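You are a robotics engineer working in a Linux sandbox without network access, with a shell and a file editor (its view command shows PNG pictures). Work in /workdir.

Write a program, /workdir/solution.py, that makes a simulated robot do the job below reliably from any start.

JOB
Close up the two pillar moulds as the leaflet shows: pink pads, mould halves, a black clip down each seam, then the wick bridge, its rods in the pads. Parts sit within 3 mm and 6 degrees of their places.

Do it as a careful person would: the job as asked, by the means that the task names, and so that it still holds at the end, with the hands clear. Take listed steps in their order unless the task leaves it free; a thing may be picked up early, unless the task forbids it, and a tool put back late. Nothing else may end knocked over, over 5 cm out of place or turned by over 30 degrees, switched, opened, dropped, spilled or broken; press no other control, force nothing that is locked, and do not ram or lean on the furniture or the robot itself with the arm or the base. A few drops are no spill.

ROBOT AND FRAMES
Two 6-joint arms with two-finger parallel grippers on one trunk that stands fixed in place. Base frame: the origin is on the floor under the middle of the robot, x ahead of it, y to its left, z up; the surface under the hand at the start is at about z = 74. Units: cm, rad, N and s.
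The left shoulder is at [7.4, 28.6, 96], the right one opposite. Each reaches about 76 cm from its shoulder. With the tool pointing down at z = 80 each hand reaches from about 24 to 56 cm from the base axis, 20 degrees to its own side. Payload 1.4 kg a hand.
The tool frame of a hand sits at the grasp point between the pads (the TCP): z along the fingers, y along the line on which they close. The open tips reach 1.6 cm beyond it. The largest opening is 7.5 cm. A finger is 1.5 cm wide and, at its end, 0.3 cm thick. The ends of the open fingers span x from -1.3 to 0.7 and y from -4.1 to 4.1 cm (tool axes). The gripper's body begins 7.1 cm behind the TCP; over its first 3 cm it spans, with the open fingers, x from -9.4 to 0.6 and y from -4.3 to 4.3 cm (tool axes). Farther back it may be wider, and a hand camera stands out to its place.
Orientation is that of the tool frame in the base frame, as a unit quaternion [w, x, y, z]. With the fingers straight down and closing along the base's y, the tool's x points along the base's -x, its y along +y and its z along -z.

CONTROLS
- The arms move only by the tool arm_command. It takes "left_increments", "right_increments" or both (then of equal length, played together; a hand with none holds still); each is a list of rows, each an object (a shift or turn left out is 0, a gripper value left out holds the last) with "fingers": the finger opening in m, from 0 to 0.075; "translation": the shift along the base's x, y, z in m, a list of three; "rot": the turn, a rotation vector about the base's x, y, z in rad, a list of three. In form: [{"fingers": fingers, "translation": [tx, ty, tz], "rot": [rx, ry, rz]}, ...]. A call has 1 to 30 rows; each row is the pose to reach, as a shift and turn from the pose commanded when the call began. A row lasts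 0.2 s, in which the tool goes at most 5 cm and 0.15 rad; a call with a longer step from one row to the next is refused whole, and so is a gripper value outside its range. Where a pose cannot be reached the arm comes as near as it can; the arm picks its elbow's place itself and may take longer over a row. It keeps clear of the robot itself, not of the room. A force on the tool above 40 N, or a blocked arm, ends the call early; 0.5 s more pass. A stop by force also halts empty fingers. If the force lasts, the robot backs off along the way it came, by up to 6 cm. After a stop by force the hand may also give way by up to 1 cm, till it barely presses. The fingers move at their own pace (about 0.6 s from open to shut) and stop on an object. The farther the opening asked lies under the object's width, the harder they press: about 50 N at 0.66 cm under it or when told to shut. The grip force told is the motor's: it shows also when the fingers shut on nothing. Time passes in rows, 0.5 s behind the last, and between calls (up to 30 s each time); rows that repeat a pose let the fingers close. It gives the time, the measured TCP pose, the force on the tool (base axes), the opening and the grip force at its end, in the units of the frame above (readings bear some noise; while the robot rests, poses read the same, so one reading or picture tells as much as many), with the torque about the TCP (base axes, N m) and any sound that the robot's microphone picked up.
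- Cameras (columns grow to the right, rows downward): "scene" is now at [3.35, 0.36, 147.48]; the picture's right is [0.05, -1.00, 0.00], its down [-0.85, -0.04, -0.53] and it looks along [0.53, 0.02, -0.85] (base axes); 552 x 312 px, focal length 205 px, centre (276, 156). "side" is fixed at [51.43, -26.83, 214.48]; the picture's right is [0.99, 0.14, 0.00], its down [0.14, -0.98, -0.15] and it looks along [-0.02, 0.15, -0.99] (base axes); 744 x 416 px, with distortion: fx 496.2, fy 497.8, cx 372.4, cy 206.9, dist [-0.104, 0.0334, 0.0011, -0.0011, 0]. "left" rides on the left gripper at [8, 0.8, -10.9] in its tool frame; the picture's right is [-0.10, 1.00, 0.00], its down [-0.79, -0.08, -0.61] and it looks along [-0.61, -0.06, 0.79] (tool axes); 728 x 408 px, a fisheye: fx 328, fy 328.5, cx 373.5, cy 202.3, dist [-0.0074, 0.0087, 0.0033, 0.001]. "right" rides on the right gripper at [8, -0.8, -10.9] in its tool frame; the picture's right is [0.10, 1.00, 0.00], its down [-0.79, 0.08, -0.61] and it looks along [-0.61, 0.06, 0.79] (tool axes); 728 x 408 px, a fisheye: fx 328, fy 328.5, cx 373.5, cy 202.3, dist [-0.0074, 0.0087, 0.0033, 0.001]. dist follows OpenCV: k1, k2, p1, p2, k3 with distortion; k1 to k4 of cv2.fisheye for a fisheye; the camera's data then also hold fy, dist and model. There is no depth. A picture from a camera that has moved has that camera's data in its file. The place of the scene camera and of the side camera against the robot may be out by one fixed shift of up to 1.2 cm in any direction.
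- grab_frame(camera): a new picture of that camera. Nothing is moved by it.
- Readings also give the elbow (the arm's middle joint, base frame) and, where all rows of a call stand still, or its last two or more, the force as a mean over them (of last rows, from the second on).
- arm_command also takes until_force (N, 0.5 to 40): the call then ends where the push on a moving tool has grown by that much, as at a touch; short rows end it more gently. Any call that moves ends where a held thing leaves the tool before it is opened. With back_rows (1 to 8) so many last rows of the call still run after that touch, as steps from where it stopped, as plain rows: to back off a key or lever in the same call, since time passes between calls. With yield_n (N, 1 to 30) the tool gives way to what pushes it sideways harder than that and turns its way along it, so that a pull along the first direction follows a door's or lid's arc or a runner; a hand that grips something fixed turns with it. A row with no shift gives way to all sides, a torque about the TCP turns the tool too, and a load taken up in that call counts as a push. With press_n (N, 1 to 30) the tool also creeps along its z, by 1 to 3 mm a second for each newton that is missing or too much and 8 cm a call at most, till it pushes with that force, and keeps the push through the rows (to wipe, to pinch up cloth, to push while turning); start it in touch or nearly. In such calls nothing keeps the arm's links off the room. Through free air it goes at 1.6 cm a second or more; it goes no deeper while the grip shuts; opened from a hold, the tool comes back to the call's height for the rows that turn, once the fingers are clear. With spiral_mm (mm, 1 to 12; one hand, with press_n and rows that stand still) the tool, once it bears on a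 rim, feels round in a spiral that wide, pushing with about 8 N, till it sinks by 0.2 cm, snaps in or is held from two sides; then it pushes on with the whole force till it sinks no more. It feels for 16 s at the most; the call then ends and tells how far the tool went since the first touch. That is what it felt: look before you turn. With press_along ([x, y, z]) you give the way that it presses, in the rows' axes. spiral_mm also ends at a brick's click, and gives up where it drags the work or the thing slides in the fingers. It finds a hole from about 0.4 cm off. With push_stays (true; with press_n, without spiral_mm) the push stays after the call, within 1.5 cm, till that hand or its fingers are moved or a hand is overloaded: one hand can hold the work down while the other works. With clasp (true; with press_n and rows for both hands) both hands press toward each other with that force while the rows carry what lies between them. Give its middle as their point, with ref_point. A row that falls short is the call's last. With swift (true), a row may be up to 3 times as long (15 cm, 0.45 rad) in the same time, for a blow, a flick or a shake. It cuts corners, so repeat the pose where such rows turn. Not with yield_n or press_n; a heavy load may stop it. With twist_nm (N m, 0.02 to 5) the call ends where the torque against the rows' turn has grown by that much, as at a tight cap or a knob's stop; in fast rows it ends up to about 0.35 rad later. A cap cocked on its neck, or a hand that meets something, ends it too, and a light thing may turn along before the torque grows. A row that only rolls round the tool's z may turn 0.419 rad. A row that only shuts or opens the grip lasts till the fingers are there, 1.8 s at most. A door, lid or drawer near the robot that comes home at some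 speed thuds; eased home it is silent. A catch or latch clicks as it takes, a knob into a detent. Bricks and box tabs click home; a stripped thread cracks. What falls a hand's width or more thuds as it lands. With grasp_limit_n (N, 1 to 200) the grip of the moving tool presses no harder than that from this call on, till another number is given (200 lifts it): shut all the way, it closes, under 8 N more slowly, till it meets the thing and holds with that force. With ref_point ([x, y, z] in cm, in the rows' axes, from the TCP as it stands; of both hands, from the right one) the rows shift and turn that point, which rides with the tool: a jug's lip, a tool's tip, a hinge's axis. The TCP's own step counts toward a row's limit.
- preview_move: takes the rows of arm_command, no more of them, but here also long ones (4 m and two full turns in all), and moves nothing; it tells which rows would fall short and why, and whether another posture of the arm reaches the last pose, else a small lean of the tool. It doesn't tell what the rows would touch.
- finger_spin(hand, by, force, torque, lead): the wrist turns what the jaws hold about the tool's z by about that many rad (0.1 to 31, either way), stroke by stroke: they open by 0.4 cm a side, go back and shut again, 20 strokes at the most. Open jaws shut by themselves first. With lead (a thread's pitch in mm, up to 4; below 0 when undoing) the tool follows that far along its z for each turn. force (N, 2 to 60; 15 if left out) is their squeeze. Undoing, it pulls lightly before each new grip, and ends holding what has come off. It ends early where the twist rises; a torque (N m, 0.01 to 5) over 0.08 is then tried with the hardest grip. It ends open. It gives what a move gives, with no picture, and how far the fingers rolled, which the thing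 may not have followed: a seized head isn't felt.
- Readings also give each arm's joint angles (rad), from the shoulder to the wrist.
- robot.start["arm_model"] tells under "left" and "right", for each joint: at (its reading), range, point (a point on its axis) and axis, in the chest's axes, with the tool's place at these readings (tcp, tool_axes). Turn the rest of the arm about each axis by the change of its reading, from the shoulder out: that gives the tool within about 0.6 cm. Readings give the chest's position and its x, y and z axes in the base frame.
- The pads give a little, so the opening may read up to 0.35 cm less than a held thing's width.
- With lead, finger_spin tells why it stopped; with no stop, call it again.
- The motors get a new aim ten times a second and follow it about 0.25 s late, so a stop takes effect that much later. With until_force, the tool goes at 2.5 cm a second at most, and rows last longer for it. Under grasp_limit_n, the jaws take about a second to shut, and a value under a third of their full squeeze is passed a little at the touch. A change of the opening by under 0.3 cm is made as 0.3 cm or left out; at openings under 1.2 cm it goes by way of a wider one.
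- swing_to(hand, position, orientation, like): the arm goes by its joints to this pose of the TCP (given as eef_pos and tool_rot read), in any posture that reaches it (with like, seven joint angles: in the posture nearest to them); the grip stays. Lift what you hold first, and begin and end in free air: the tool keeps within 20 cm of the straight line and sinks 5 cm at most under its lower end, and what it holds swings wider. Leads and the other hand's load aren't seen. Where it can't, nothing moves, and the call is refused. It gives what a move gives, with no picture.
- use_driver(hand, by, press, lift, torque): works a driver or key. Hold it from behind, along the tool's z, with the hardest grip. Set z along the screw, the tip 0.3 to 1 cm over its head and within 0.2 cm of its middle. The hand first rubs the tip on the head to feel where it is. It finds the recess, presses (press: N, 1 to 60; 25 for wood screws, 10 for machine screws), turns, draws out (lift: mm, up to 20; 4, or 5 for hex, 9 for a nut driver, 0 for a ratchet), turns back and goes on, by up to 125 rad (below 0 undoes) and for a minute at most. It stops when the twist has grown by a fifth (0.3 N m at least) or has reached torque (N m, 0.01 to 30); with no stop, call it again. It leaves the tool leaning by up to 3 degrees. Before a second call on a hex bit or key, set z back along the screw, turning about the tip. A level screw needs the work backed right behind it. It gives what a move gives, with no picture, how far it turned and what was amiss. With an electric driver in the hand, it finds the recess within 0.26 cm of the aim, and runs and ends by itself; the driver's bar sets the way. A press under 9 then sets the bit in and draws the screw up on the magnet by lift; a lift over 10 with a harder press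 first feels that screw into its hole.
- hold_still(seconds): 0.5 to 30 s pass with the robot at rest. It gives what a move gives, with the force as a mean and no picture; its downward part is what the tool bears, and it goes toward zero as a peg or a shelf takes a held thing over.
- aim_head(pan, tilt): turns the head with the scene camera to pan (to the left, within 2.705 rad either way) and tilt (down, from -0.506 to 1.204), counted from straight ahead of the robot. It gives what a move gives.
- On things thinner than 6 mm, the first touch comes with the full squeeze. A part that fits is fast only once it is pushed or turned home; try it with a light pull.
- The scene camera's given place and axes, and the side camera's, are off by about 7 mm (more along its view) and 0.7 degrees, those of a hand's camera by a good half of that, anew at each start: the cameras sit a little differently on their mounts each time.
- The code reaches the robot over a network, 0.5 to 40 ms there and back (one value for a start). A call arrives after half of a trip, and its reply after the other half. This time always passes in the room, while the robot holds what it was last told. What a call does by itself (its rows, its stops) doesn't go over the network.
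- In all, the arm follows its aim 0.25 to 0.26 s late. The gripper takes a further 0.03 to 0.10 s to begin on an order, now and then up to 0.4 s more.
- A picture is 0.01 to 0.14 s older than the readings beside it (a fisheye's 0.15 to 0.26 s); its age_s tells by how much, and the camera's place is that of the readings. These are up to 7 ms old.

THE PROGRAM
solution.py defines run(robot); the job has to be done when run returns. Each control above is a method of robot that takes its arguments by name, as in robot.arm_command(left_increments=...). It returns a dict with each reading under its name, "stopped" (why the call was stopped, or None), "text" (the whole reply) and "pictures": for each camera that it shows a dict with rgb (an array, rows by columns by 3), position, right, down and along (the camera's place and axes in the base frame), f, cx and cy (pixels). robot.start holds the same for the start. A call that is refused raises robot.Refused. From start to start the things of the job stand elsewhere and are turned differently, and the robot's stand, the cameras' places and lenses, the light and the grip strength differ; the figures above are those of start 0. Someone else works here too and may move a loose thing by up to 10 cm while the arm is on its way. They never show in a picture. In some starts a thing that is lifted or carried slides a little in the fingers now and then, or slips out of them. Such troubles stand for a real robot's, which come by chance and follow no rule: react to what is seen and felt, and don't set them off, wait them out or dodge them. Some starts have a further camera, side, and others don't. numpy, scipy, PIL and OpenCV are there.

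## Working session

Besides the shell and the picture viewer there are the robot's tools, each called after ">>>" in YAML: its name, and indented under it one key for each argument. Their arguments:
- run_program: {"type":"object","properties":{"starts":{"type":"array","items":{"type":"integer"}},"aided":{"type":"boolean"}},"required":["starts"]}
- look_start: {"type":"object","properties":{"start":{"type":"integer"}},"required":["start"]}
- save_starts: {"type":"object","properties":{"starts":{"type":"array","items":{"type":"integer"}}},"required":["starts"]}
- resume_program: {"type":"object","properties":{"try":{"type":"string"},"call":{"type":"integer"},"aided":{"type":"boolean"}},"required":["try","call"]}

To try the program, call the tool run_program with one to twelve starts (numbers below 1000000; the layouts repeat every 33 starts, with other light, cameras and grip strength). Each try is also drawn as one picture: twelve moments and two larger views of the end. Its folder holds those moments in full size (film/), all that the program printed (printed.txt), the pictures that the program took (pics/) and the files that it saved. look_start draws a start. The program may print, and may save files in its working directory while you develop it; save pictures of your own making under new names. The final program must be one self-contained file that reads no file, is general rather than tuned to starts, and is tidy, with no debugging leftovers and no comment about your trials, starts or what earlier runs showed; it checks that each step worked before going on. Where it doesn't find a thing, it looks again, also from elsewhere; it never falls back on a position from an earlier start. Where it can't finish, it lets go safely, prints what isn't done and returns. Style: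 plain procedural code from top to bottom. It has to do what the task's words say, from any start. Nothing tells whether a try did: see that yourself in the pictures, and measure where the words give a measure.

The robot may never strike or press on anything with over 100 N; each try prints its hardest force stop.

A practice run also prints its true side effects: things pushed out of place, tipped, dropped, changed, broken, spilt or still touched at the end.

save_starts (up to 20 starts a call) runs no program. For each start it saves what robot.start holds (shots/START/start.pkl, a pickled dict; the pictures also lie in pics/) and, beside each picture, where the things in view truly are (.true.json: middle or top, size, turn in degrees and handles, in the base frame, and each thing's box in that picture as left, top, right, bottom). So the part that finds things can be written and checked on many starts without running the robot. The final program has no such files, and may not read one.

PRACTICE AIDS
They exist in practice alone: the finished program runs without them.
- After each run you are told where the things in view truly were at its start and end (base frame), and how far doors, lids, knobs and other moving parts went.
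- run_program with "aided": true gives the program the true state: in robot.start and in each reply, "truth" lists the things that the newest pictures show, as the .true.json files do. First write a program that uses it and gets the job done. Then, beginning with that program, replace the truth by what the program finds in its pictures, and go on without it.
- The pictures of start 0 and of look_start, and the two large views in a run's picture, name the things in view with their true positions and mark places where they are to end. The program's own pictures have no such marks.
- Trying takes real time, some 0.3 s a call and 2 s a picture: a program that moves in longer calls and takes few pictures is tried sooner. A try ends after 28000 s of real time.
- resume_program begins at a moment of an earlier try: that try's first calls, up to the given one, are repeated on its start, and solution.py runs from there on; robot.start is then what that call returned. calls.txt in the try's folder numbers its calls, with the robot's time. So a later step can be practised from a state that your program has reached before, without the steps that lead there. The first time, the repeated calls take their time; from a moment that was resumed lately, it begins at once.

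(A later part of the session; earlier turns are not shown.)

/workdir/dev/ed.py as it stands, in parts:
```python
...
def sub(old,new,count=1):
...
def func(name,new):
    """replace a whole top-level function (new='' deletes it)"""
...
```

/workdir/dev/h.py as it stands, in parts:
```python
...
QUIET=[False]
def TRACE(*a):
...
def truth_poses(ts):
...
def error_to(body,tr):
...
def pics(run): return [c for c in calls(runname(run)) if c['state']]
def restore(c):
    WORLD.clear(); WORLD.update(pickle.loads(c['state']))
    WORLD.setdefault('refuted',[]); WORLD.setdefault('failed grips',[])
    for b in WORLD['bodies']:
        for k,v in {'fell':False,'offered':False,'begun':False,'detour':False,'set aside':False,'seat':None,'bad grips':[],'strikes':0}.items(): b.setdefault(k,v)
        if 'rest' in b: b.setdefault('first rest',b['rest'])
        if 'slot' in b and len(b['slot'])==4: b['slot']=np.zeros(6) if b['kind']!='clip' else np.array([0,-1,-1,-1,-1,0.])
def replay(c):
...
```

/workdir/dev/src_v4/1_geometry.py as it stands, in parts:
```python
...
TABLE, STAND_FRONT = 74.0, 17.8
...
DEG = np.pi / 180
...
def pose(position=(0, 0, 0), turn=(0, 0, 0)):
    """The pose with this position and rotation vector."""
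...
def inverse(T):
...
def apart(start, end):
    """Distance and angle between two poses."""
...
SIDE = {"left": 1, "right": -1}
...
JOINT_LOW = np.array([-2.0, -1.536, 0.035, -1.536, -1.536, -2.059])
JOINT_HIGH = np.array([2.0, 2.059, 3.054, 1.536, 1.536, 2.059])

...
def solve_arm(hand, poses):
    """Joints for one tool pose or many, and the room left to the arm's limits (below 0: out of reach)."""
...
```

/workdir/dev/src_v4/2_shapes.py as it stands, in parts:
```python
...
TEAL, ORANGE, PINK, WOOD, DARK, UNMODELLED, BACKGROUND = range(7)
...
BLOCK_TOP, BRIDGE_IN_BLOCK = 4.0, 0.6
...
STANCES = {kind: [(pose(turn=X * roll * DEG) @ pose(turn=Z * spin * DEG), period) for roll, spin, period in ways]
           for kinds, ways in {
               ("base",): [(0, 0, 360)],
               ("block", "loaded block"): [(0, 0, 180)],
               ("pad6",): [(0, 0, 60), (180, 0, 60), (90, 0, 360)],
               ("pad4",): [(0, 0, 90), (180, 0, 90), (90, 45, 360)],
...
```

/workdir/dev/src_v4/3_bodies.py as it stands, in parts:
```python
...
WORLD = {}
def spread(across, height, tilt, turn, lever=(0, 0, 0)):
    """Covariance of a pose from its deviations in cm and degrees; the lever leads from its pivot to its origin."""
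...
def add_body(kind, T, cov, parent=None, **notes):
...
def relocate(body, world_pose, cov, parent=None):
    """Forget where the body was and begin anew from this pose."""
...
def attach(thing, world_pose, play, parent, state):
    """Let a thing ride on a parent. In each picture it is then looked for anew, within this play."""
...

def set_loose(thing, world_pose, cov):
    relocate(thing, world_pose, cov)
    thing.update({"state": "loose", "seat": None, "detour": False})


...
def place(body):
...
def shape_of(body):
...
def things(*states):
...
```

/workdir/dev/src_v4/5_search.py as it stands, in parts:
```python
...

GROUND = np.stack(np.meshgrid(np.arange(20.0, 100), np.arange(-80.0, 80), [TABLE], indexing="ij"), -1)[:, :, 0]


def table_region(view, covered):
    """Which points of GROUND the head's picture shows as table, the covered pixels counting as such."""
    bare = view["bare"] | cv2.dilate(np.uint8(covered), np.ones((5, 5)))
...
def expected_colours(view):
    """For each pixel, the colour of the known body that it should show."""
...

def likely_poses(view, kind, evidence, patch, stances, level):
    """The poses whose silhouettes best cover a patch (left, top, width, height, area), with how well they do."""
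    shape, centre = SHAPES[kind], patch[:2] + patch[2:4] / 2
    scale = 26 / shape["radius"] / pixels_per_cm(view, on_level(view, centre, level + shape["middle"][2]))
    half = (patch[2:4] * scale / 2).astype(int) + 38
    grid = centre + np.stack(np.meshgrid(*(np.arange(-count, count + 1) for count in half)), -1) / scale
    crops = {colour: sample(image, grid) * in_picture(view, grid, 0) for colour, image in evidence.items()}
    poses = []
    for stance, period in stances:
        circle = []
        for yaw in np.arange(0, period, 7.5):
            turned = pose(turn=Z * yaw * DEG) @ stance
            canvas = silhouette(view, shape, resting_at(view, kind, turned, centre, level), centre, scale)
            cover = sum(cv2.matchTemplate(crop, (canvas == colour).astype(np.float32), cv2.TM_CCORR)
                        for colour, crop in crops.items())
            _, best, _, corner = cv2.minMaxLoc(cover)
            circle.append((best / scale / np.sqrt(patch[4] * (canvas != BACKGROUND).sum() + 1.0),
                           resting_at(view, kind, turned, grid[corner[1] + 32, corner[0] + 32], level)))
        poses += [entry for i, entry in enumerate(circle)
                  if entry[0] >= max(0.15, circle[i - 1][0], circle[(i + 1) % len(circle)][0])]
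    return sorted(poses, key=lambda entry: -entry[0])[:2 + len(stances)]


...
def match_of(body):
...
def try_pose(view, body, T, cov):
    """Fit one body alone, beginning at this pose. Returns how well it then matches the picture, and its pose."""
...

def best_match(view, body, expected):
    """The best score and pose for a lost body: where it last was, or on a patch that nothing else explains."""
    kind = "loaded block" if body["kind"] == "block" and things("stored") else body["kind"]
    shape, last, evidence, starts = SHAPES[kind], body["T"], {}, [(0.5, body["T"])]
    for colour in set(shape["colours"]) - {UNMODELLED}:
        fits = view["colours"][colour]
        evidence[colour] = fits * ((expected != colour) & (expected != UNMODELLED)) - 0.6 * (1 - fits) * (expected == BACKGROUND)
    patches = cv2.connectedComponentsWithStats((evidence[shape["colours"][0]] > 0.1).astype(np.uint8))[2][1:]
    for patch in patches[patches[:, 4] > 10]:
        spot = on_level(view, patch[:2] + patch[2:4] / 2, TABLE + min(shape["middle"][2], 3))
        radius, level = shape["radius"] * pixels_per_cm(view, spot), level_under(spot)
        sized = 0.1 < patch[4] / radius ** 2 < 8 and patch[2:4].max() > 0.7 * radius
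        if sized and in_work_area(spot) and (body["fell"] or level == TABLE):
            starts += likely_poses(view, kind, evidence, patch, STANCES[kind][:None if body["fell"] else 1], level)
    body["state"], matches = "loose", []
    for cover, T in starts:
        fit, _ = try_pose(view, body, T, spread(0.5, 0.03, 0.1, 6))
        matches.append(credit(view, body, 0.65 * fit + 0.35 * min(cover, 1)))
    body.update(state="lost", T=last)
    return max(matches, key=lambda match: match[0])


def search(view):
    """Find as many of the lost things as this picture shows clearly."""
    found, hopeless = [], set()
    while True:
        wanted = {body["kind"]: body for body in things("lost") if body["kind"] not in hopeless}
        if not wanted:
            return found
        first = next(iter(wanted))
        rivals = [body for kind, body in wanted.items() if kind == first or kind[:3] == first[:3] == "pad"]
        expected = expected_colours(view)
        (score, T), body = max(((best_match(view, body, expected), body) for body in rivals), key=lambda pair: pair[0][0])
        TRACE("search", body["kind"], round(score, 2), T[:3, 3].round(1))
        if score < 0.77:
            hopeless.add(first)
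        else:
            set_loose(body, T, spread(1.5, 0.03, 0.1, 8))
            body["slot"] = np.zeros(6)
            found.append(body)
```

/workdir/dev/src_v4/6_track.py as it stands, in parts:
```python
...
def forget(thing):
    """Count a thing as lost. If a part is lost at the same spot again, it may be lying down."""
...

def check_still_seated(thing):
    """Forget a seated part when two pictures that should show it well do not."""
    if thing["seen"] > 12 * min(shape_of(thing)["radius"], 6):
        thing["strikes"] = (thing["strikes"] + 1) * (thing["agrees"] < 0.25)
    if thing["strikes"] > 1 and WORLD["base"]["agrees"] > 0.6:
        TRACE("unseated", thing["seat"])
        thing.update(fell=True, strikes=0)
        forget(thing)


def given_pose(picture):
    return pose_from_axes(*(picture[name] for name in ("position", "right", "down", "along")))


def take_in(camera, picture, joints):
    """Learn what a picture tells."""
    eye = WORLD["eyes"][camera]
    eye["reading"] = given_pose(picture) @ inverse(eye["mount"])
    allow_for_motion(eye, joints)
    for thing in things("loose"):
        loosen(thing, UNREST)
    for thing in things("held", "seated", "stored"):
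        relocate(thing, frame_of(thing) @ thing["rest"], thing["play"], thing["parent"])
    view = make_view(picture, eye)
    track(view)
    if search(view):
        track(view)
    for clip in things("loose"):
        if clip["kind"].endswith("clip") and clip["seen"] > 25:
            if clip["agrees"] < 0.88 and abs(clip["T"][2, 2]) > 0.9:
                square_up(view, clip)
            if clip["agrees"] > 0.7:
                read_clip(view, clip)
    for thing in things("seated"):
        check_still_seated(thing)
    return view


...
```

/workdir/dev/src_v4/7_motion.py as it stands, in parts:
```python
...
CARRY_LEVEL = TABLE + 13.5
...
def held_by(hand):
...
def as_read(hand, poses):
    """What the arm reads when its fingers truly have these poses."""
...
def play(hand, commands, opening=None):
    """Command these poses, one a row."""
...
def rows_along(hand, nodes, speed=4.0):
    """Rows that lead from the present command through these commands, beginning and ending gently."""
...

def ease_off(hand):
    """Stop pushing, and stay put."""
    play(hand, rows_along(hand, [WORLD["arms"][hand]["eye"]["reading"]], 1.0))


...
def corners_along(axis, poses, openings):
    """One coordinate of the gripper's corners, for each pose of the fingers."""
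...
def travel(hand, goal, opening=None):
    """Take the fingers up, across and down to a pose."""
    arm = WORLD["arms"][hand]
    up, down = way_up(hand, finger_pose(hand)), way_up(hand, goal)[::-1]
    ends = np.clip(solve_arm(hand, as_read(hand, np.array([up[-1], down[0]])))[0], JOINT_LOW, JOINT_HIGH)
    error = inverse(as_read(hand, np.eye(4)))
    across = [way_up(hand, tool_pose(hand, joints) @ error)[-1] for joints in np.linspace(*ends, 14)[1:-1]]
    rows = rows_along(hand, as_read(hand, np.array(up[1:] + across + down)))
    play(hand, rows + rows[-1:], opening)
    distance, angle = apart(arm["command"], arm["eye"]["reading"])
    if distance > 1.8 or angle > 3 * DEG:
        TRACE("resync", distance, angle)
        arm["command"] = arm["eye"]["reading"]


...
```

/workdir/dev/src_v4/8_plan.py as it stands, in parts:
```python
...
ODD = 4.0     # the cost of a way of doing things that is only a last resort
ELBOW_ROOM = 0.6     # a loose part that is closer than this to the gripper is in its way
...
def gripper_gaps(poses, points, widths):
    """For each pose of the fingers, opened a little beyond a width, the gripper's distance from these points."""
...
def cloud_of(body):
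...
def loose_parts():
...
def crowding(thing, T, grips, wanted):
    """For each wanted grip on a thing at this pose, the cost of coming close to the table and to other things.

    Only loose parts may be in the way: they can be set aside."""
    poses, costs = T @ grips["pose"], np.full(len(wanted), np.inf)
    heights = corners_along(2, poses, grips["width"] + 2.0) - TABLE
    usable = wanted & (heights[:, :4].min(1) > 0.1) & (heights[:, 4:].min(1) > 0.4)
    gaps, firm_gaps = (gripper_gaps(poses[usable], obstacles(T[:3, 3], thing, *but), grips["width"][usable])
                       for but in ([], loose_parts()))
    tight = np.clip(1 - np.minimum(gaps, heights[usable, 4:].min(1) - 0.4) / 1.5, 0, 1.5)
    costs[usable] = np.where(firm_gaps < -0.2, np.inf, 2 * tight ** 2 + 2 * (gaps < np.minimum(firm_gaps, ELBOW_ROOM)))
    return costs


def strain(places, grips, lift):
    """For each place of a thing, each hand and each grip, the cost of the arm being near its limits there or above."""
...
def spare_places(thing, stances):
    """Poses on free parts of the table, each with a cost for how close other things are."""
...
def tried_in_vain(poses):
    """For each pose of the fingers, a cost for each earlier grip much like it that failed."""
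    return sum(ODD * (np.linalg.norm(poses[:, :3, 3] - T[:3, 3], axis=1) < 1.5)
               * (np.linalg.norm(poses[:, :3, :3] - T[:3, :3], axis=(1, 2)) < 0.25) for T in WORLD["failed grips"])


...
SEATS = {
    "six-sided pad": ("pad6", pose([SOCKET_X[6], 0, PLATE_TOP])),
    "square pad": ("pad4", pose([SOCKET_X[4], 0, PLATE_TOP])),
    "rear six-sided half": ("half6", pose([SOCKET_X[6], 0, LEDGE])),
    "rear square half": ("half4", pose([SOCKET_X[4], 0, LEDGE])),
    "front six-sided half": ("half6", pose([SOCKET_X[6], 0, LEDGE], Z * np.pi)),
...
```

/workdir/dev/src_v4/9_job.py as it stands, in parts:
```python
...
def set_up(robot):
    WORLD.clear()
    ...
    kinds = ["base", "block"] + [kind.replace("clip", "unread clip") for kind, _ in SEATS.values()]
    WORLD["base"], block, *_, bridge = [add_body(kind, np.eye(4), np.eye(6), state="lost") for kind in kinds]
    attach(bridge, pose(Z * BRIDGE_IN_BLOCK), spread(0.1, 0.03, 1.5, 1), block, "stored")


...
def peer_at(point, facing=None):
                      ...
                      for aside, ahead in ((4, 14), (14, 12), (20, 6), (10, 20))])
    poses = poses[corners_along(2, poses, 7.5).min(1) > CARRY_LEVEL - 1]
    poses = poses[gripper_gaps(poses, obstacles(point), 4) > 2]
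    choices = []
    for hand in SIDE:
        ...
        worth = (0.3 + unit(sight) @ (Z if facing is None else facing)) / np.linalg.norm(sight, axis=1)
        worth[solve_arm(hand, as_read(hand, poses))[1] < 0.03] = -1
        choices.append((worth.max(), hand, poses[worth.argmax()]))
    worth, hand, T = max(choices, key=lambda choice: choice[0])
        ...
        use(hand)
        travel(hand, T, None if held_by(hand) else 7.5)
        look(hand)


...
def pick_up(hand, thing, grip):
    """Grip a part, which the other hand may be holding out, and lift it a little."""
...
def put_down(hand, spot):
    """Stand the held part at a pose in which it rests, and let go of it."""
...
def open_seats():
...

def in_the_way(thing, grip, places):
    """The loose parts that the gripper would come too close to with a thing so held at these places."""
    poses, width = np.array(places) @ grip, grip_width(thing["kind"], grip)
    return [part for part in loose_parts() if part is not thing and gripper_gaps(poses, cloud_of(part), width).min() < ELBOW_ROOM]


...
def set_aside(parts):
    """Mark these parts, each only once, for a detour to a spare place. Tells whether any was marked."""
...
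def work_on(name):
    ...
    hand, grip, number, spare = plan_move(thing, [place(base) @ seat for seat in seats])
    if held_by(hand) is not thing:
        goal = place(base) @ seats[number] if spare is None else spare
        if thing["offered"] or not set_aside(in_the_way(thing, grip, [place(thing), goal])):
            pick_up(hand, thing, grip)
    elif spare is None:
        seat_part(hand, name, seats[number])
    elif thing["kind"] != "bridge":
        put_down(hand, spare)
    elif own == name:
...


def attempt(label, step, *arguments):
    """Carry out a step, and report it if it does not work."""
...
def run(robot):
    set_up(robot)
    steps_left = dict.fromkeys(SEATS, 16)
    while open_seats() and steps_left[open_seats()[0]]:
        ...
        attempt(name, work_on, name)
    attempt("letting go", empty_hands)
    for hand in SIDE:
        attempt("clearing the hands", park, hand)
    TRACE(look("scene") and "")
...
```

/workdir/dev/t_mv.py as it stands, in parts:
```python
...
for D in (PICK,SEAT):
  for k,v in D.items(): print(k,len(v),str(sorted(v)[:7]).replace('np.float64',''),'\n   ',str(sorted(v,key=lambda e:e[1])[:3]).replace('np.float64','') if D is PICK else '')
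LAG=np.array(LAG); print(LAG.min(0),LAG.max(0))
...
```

```bash
cd /workdir/dev
python - <<'E'
from ed import *
sub("JOINT_HIGH = np.array([2.0, 2.059, 3.054, 1.536, 1.536, 2.059])","JOINT_HIGH = np.array([2.0, 2.059, 3.054, 1.43, 1.536, 2.059])")
func("ease_off",'''
def lagging(hand):
    distance, angle = apart(WORLD["arms"][hand]["command"], WORLD["arms"][hand]["eye"]["reading"])
    return distance > 1.8 or angle > 4 * DEG


def ease_off(hand):
    """Stop pushing, and stay put. If the arm still lags then, the robot has given up a command by itself."""
    arm = WORLD["arms"][hand]
    play(hand, rows_along(hand, [arm["eye"]["reading"]], 1.0))
    if lagging(hand):
        TRACE("resync", apart(arm["command"], arm["eye"]["reading"]))
        arm["command"] = arm["eye"]["reading"]
''')
sub('''    distance, angle = apart(arm["command"], arm["eye"]["reading"])
    if distance > 1.8 or angle > 3 * DEG:
        TRACE("resync", distance, angle)
        arm["command"] = arm["eye"]["reading"]
''','''    if lagging(hand):
        TRACE("lagging", apart(WORLD["arms"][hand]["command"], WORLD["arms"][hand]["eye"]["reading"]))
        ease_off(hand)
''')
sub('''    """Take the fingers up, across and down to a pose."""
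    arm = WORLD["arms"][hand]
''','''    """Take the fingers up, across and down to a pose."""
''')
# peer
sub('''    poses = poses[corners_along(2, poses, 7.5).min(1) > CARRY_LEVEL - 1]
''','''    poses = poses[corners_along(2, poses, 7.5).min(1) > CARRY_LEVEL - 1]
    poses = poses[corners_along(0, poses, 7.5).min(1) > STAND_FRONT]
''')
sub('''        worth[solve_arm(hand, as_read(hand, poses))[1] < 0.03] = -1
''','''        worth = np.where(solve_arm(hand, as_read(hand, poses))[1] < 0.03, -1, worth / (1 + tried_in_vain(poses)))
''')
sub('''        travel(hand, T, None if held_by(hand) else 7.5)
''','''        WORLD["tried poses"].append(T)
        travel(hand, T, None if held_by(hand) else 7.5)
''')
sub('"failed grips"','"tried poses"',0)
sub('a cost for each earlier grip much like it that failed.','a cost for each earlier try from much the same pose.')
func("check_still_seated",'''
def check_still_seated(thing):
    """Forget a seated part when two pictures that show the base well, and should show the part, do not."""
    if thing["seen"] > 12 * min(shape_of(thing)["radius"], 6) and WORLD["base"]["agrees"] > 0.6:
        thing["strikes"] += 1
    if thing["seen"] > 12 and thing["agrees"] > 0.25:
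        thing["strikes"] = 0
    if thing["strikes"] > 1:
        TRACE("unseated", thing["seat"])
        thing.update(fell=True, strikes=0)
        forget(thing)


def reconsider(view, thing):
    """Look for a loose thing that matches only so-so as if it were lost, and take a clearly better pose for it."""
    T, grades = thing["T"], {name: thing[name] for name in ("seen", "agrees", "creases")}
    thing["state"] = "lost"
    score, other = best_match(view, thing, expected_colours(view))
    thing["state"] = "loose"
    match = try_pose(view, thing, other, spread(0.1, 0.03, 0.1, 1))[0]
    distance, angle = apart(T, other)
    TRACE("reconsider", thing["kind"], thing["number"], grades["seen"], round(match_of(grades), 2), thing["seen"], round(match, 2), round(score, 2), round(distance, 1), round(angle / DEG))
    if score > CLEAR_MATCH and match > match_of(grades) + 0.1 and distance < 15:
        relocate(thing, other, spread(1.5, 0.03, 0.1, 8))
    else:
        thing.update(T=T, **grades)
''')
sub("        if score < 0.77:","        if score < CLEAR_MATCH:")
sub('''[:, :, 0]


def table_region''','''[:, :, 0]
CLEAR_MATCH = 0.77


def table_region''')
sub('''    for thing in things("seated"):
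        check_still_seated(thing)
''','''    for thing in things("loose") if camera in SIDE else ():
        if thing["kind"].startswith(("pad", "half", "bridge")) and thing["seen"] > 40 and thing["agrees"] < 0.88:
            reconsider(view, thing)
    for thing in things("seated"):
        check_still_seated(thing)
''')
# resting places
sub('''def best_match(view, body, expected):
    """The best score and pose for a lost body: where it last was, or on a patch that nothing else explains."""''','''def holders_of(body):
    """The poses in which the block or the base would hold a part that has dropped into them."""
    poses = [place(WORLD["base"]) @ SEATS[name][1] for name in open_seats()[:1] if body["kind"].endswith(SEATS[name][0])]
    return poses + [place(WORLD["block"]) @ pose(Z * BRIDGE_IN_BLOCK)] * (body["kind"] == "bridge")


def best_match(view, body, expected):
    """The best score and pose for a lost body: where it last was, in a holder, or on a patch that nothing else explains."""''')
sub('''    for colour in set(shape["colours"]) - {UNMODELLED}:
        fits = view''','''    stances = STANCES[kind][kind == "bridge":None if body["fell"] or kind == "bridge" else 1]
    starts += [(0.8, T) for T in holders_of(body) if body["begun"]]
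    for colour in set(shape["colours"]) - {UNMODELLED}:
        fits = view''')
sub('''likely_poses(view, kind, evidence, patch, STANCES[kind][:None if body["fell"] else 1], level)''','''likely_poses(view, kind, evidence, patch, stances, level)''')
sub('''    WORLD["base"], block, *_, bridge = [add_body(kind, np.eye(4), np.eye(6), state="lost") for kind in kinds]
    attach(bridge, pose(Z * BRIDGE_IN_BLOCK), spread(0.1, 0.03, 1.5, 1), block, "stored")
''','''    WORLD["base"], WORLD["block"], *_, bridge = [add_body(kind, np.eye(4), np.eye(6), state="lost") for kind in kinds]
    store(bridge)
''')
sub('''def set_loose(thing, world_pose, cov):''','''def in_block():
    return place(WORLD["block"]) @ pose(Z * BRIDGE_IN_BLOCK)


def store(bridge):
    attach(bridge, in_block(), spread(0.1, 0.03, 1.5, 1), WORLD["block"], "stored")


def set_loose(thing, world_pose, cov):''')
sub('''[place(WORLD["block"]) @ pose(Z * BRIDGE_IN_BLOCK)] * (body''','''[in_block()] * (body''')
sub('''            body["slot"] = np.zeros(6)
            found.append(body)''','''            body["slot"] = np.zeros(6)
            if body["kind"] == "bridge" and apart(T, in_block())[0] < 1:
                store(body)
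            found.append(body)''')
# in the way
sub('''    Only loose parts may be in the way: they can be set aside."""''','''    Only loose parts may be in the way: they can be set aside, each of them once."""
    movable = [part for part in loose_parts() if part["detour"] or not part["set aside"]]''')
sub("for but in ([], loose_parts()))","for but in ([], movable))")
sub("2 * tight ** 2 + 2 * (gaps","2 * tight ** 2 + 3 * (gaps")
sub('''    if held_by(hand) is not thing:
        goal = place(base) @ seats[number] if spare is None else spare
        if thing["offered"] or not set_aside(in_the_way(thing, grip, [place(thing), goal])):
            pick_up(hand, thing, grip)
    elif spare is None:''','''    goal = place(base) @ seats[number] if spare is None else spare
    if held_by(hand) is not thing:
        if thing["offered"] or not set_aside(in_the_way(thing, grip, [place(thing), goal], ELBOW_ROOM)):
            pick_up(hand, thing, grip)
    elif spare is None and set_aside(in_the_way(thing, grip, [goal], 0)):
        thing["detour"] = True
    elif spare is None:''')
sub("def in_the_way(thing, grip, places):","def in_the_way(thing, grip, places, room):")
sub("gripper_gaps(poses, cloud_of(part), width).min() < ELBOW_ROOM]","gripper_gaps(poses, cloud_of(part), width).min() < room]")
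sub('would come too close to with a thing so held','would come closer to than this, with a thing so held')
sub("dict.fromkeys(SEATS, 16)","dict.fromkeys(SEATS, 20)")
E
sed -i "s/WORLD.setdefault('failed grips',\[\])/WORLD.setdefault('tried poses',[]); WORLD.setdefault('block',[b for b in WORLD['bodies'] if b['kind']=='block'][0])/" h.py
export OMP_NUM_THREADS=1; python rp.py 012:12 46 47 -v | cut -c1-200;  python rp.py 012:17 153 -v | cut -c1-200; cat mock.py | head -70; cat mall.sh
```

```text
reconsider half6 13 84 0.82 134 1.05 0.97 4.7 180
46 fingers4:75/0.64/0.13 block10:97/0.99/0.85 half613:134/0.96/0.76 bridge21:86/0.95/0.84
reconsider half6 13 95 0.65 122 1.02 0.95 4.7 180
47 fingers4:74/0.74/0.17 block10:90/1.00/0.84 half613:122/0.96/0.56 bridge21:73/0.98/0.81
search bridge 1.16 [51.1 44.9 74.6]
153 fingers4:91/0.77/0.15 fingers7:75/0.77/0.27 base9:202/0.88/0.00 block10:29/0.98/0.61 pad611:6/0.00/0.00 half613:13/0.97/0.10 half414:20/0.97/0.26 half615:23/0.89/0.10 half416:18/0.99/0.27 clip17:1
"""kinematic mock with perfect sight: mock.py [-v] layouts"""
exec(open('/workdir/dev/h.py').read())
VERB='-v' in sys.argv; LOG=[]
def TRACE(*a):
    if VERB and a[0] not in('  miss','closed','pressed'): print(*a)
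    if a[0]=='plan' and (a[2]!='held' or a[5]): LOG.append(f"{a[1].split()[-1][0]+a[1][-1]}{a[3][0].upper()}{a[5]}"+('*' if a[7]>=1 else '')+(f'({a[9]:.0f})' if a[9]>5 else '')+('>' if a[-1] is not None else ''))
    if a[0]=='set aside': LOG.append('ASIDE')
    if a[0]=='SETBACK': LOG.append(f'!!{a[1]}')
START=pickle.load(open('/workdir/shots/0/start.pkl','rb'))
GC=surface_points(gripper_shape(2)['quads'],2.)
class Robot:
    class Refused(Exception): pass
    def __init__(s,L):
        s.T={h:pose(START[h+'_eef_pos'],Rotation.from_quat(np.roll(START[h+'_tool_rot'],-1)).as_rotvec()) for h in SIDE}
        s.w={h:7.5 for h in SIDE}; s.start={**START,**s.reply()}; s.L=L; s.t=0; s.warn={}; s.n=0
    def reply(s):
        r={'stopped':None,'head pan, tilt':[0,1]}
        for h in SIDE: r.update({h+'_eef_pos':s.stop(h,s.T[h])[:3,3],h+'_tool_rot':np.roll(Rotation.from_matrix(s.T[h][:3,:3]).as_quat(),1),h+'_gripper_width':s.w[h],h+'_wrist_force':[0,0,0],h+'_joint angles':np.zeros(7)})
        return r
    def stop(s,h,T):
        th=held_by(h) if WORLD.get('robot') is s else None
        if not th: return T
        P=T@th['T']; floor=74.
        if th['kind']=='bridge': floor=74.6
        for k,seat in SEATS.values():
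            q=place(WORLD['base'])@seat
            if k==th['kind'] and np.linalg.norm(q[:2,3]-P[:2,3])<1: floor=q[2,3]
        return raised(T,max(0,floor-P[2,3])) if P[2,2]>.9 else T
    def aim_head(s,**k): return s.reply()
    def bad(s,k,v):
        k=f'{k}@{len(LOG)}'; s.warn[k]=min(s.warn.get(k,9),round(float(v),2))
    def arm_command(s,**k):
        (key,rows),=k.items(); h=key.split('_')[0]; T0=s.T[h]; prev=T0; Ts=[]
        assert len(rows)<=30
        for r in rows:
            T=nudged(T0,np.r_[np.array(r['translation'])*100,r['rot']]); d,a=apart(prev,T); prev=T; Ts.append(s.stop(h,T))
            assert d<5 and a<.15,(d,a)
            if 'fingers' in r:
                assert 0<=r['fingers']<=.075
                b=min((b for b in solids() if family(b['kind']) in STRAIGHT_LIFT),key=lambda b:np.linalg.norm(apply(place(b),CLOUDS[b['kind']])-apply(T,PINCH),axis=1).min())
                s.w[h]=r['fingers']*100 or grip_width(b['kind'],inverse(place(b))@T)
        Ts=np.array(Ts); s.T[h]=prev; s.t+=.2*len(rows)+.7; s.n+=1
        room=solve_arm(h,Ts)[1].min()
        if room<-.027: s.bad('reach',room)
        th=held_by(h)
        for b in solids():
            if b['kind'] in CLOUDS and b is not th:
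                P=apply(place(b),CLOUDS[b['kind']]); g=gripper_gaps(Ts,P,s.w[h]).min() if s.w[h]>0 else 1
                if g<-.3:
                    s.bad('hit '+b['kind'],g)
                    if VERB:
                        import traceback; G=gripper_gaps(Ts,P,s.w[h]); T=Ts[G.argmin()]; p=P[np.argmin([gripper_gaps(T[None],q[None],s.w[h])[0] for q in P])]
                        print('HIT',b['kind'],[f.name for f in traceback.extract_stack()[4:-2]],G.round(1),'tool',apply(inverse(T),p),'w',s.w[h],'at',p)
                if th and len(rows)>12 and apart(T0,prev)[0]>7:
                    from scipy.spatial import cKDTree
                    g=cKDTree(P).query(np.concatenate([apply(T@th['T'],CLOUDS[th['kind']]) for T in Ts[3:]]))[0].min()
                    if g<.6: s.bad('load '+b['kind'],g)
        low=min(lowest_point(h,T) for T in Ts)-TABLE
        o=[x for x in SIDE if x!=h][0]; g=gripper_gaps(Ts,apply(s.T[o],GC),s.w[h]).min()
        if g<2: s.bad('hands',g)
        if low<-.45: s.bad('table',low)
        return s.reply()
def look(camera):
    R=WORLD['robot']
    for k,T in R.L:
        b=next((b for b in things('lost') if b['kind'].endswith(k)),None)
        if b: set_loose(b,T,np.eye(6)); b['kind']=k
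    R.L=[]
    for b in WORLD['bodies']: b.update(seen=50,agrees=1.)
def chart_table(view):
cd /workdir; export OMP_NUM_THREADS=1
python dev/mock.py $(seq 0 16) > /tmp/m0.txt 2>&1 &
python dev/mock.py $(seq 17 32) > /tmp/m1.txt 2>&1; wait; cat /tmp/m0.txt /tmp/m1.txt | sed 's/no grip reaches it/NG/g' | cut -c1-330
```

```bash
cd /workdir/dev; export OMP_NUM_THREADS=1; cat > t_rec.py <<'E'
exec(open('/workdir/dev/h.py').read())
QUIET[0]=True
old=reconsider; cur={}; n=[0,0.]
def reconsider(view,thing):
    T=thing['T']; m0=(thing['seen'],round(thing['agrees'],2))
    try: e0=error_to(thing,cur['tr'])
    except ValueError: e0=None
    t=time.time(); old(view,thing); n[0]+=1; n[1]+=time.time()-t
    if thing['T'] is not T: print(cur['id'],thing['kind'],m0,(thing['seen'],round(thing['agrees'],2)),e0 and (e0[0].round(1),round(e0[1])),'->',e0 and (error_to(thing,cur['tr'])[0].round(1),round(error_to(thing,cur['tr'])[1])),flush=True)
for s in sys.argv[2:]:
    for i,c in enumerate(pics(f'{sys.argv[1]}:{s}')[:100]):
        cur.update(id=f'{s}:{i}',tr=truth_poses(c['reply'].get('truth',[])))
        replay(c)
print(n)
E
python t_rec.py 012 1 4 10 11 25 > /tmp/r0.txt 2>&1 & python t_rec.py 012 13 14 15 16 17 18 > /tmp/r1.txt 2>&1; wait; cat /tmp/r0.txt /tmp/r1.txt | sed 's/np.float64//g; s/array//g' | cut -c1-150 | head -50
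```

```text
1:35 half4 (55, (0.64)) (123, (0.89)) (([-7. , -2.8,  0. ]), 21) -> (([ 0.1, -0.7, -0. ]), 0)
1:36 half4 (61, (0.68)) (122, (0.89)) (([-7.1, -2.5,  0. ]), 16) -> (([ 0.1, -0.7, -0. ]), 0)
1:37 half4 (55, (0.71)) (146, (0.95)) (([-7.1, -2.4,  0. ]), 15) -> (([ 0.1, -0.7, -0. ]), 0)
1:38 half4 (78, (0.52)) (148, (0.89)) (([-7.1, -2.3,  0. ]), 14) -> (([ 0.1, -0.7, -0. ]), 0)
[54, 9.773425817489624]
[57, 10.309231042861938]
```

```bash
cd /workdir/dev; sh mall.sh | cut -c1-200
```

```text
0 p6R16 p4R4 h6L8 h4R8 h6L48> h4R12 cpR4> cpR4 cpR4 cpR12 cpR24> cpR4 beL4 Both mou  434s cpu12
1 p6R56(12)> ASIDE h6R36> p6R56(8)> p6R28 p4R4 ASIDE h6R64*(6)> h6R24 h4R4 h6R8> h6R24 h4R28> h4R12 cpR0> cpR20 cpR12 cpR40 cpR0> cpR4 beL72(8)> beR20 Both mou  595s cpu13
2 p6L4 p4R16 h6L8 h4R-16 h6L20 h4R12> h4R16 cpR4 cpR12 cpR0> cpR4 cpR32 beL4 Both mou  444s cpu9
3 p6R16 p4R4 h6L8> h6R8 h4R24> h4R4 h6L8> h6R8 h4R44> h4R8 cpR4 cpR4 cpR4 cpR8 beL20> beR20 Both mou  553s cpu16
4 p6L4 p4L24 h6L24> h6L12 h4R24> h4L24 h6L16 h4R0> h4L28 cpR44 cpR56(9)> cpL-24 cpR24 cpR52*(13)> cpL48(6) beL28 Both mou  536s cpu9
5 p6R0 p4L0 h6L8 h4R16 h6L12 h4R12 cpR0> cpR4 cpR0> cpR8 cpR-8> cpR4 cpR28 beL4 Both mou  485s cpu13
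6 p6L4 p4R40 h6L28 h4R12> h4L0 h6L8 h4R0> h4L16 cpL24 cpR0> cpL12 cpR20 cpR0> cpL32 beL12 Both mou  519s cpu9
7 p6L52(5) p4R52(7)> h6R44> h6L44 h4R16 h6R24 h4R8 cpR16 cpR8 cpR0> cpR36 cpR20 beL32 Both mou  440s cpu6
8 p6L20 p4R4 h6L24 h4R64(5)> h4L4 h6L48> h6L24 h4R12 cpR36 cpR28 cpR0> cpL36 cpR8 beL8 Both mou  480s cpu5
9 p6L4 p4L0 h6L8 h4L4 h6L8 h4R12 cpR16 cpR0> cpL4 cpR36 cpR-8 beL4 Both mou  410s cpu9
10 p6L-4 p4L20 h6L8 h4R0> h4L24 h6L8 h4R28 cpL0> cpL16 cpR28> cpL24 cpR0> cpL4 cpR0> cpL40 beL12 Both mou  557s cpu10
11 p6L-4 p4R4 h6L8 h4R4 h6L8 h4R12 cpR0> cpR4 cpR4 cpR-28> cpL12 cpR4 beL8 Both mou  479s cpu9
12 p6L4 p4L4 h6L32 h4L36 h6L28 h4R0> h4L8 cpL28 cpR0> cpL4 cpR4 cpR4> cpL4 beL4 Both mou  499s cpu11
13 p6L4 p4R16 h6L12 h4R-4> h4R16 h6L16 h4R32> h4R16 cpR0> cpR4 cpR8 cpR0> cpR4 cpR0> cpR28 beL-16 Both mou  551s cpu16
14 p6L4 p4R4 h6L16 h4R8 h6L8 h4R16 cpL16 cpR16> cpL4 cpR-4 cpR28 beL4 Both mou  450s cpu8
15 p6L4 p4L0 h6L20 h4R4 h6L8 h4R16 cpR8 cpR24 cpR8 cpR4 beL4 Both mou  379s cpu6
16 p6L4 p4L8 h6L24 h4L4 h6L8 h4R0> h4L12 cpL24> cpL4 cpR8> cpL4 cpR20> cpL4 cpR0> cpL12 beL16 Both mou  542s cpu10
17 p6L8 p4R36 h6L40> h6L8 h4R0> h4R20 h6L12 h4R20 cpR8 cpR16 cpR4 cpR32 beL12 Both mou  437s cpu10
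18 p6L4 p4L32 h6R40 h4R20 h6L16 h4R20 cpR0> cpL12 cpR0> cpL20 cpR0> cpL4 cpR20 beL0 Both mou  495s cpu12
19 p6L4 p4R16 h6L20 h4R20 h6L12 h4R20 cpR44 cpR32> cpR40 cpR0(7)> cpL16(5) cpR0> cpR20 beL32 Both mou  494s cpu6
20 p6R8 p4R16 h6R20 h4R4 h6L12 h4R8 cpR4 cpR4 cpR12 cpR4 beL12 Both mou  394s cpu6
21 p6L4 p4R4 h6L8 h4R16 h6R52> h4R12 cpR36 cpR-12 cpR8> cpL4 cpR-8 beL8 Both mou  420s cpu9
22 p6L4 p4L4 h6L20 h4R4 h6L8 h4R12 cpR0 cpR8 cpR4 cpR28 beL4 Both mou  401s cpu6
23 p6L4 p4R4 ASIDE cpR32(7)> ASIDE cpR32(7)> h6L32> h6R28 h4R4 h6L20 h4R12 cpL12 cpL8 cpR0> cpL4 cpR4 beL4 Both mou  499s cpu14
24 p6L36 p4R16 h6L8 h4R24 h6L32> h6L8 h4R16 cpL32 cpR0> cpL4 cpL32 cpR0> cpL20 beL4 Both mou  496s cpu12
25 p6L16 p4R44 h6L24 h4L56> h4L28 h6L16 h4R24> h4L24 cpL8(7)> cpL24(6) cpR52(9)> cpL40(7) cpR0(7)> cpL20(6) cpR56(6) beL16*(10) Both mou  546s cpu11
26 p6L4 p4R28 h6L8 h4R4 h6L24 h4R12 cpR4> cpR8 cpR4 cpR-16> cpL12 cpR4 beL4 Both mou  465s cpu9
27 p6L20 p4L8 h6L24 h4R12 h6L32 h4R0> h4R12 cpR36 cpR28 cpR0(7)> cpL44 cpR8 beL-12 Both mou  438s cpu5
28 p6L4 p4R4 h6L8 h4L28> h4L4 h6L8 h4R12 cpL32 cpR8 cpR32 cpR4 beL12 Both mou  427s cpu6
29 p6L4 p4R20 h6R8 h4L-8 h6L8 h4R20 cpR8 cpR16 cpR4 cpR32> cpL8 beL4 Both mou  414s cpu8
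30 p6L16 p4L0 h6R20 h4R12 h6L16 h4R12 cpL12 cpR4 cpR-4 cpR0> cpR12 beL8 Both mou  430s cpu8
31 p6L4 p4R32 h6L8 h4R32> h4L28 h6L24 h4R-20> h4L28 cpR16 cpR0> cpR24 cpR0> cpR4 cpR44 beL16 Both mou  513s cpu9
32 p6L20 p4L44> h6L28 h4R32> h4L4 h6L40 h4R0> h4L12 cpR0> cpL32 cpR0> cpL-8 cpR-24 cpR0> cpL12 beL16 Both mou  548s cpu14
```

```bash
cd /workdir/dev; python - <<'E'
from ed import *
sub('''def in_the_way(''','''def lay_down(hand):
    """Put what a hand still holds on a free part of the table."""
    thing = held_by(hand)
    if thing:
        places, tight = spare_places(thing, STANCES[thing["kind"]][thing["kind"] == "bridge":])
        hold = {"pose": inverse(thing["T"])[None], "width": np.array([thing["width"]])}
        low = corners_along(2, places @ hold["pose"], thing["width"] + 2.0).min(1) < TABLE
        put_down(hand, places[np.argmin(strain(places, hold, 4.0)[:, list(SIDE).index(hand), 0] + tight + ODD * low)])


def in_the_way(''')
sub('''    attempt("letting go", empty_hands)
    for hand in SIDE:
''','''    attempt("putting back", empty_hands)
    for hand in SIDE:
        attempt("letting go", lay_down, hand)
''')
E
sed -n 157,160p src/2_shapes.py; python build.py; cp -r src src_v5
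```

```text
               ("clip", "unread clip"): [(0, 0, 90), (90, 0, 180)],
               ("bridge",): [(0, 0, 180), (86, 0, 360)]}.items() for kind in kinds}
1960 lines
```

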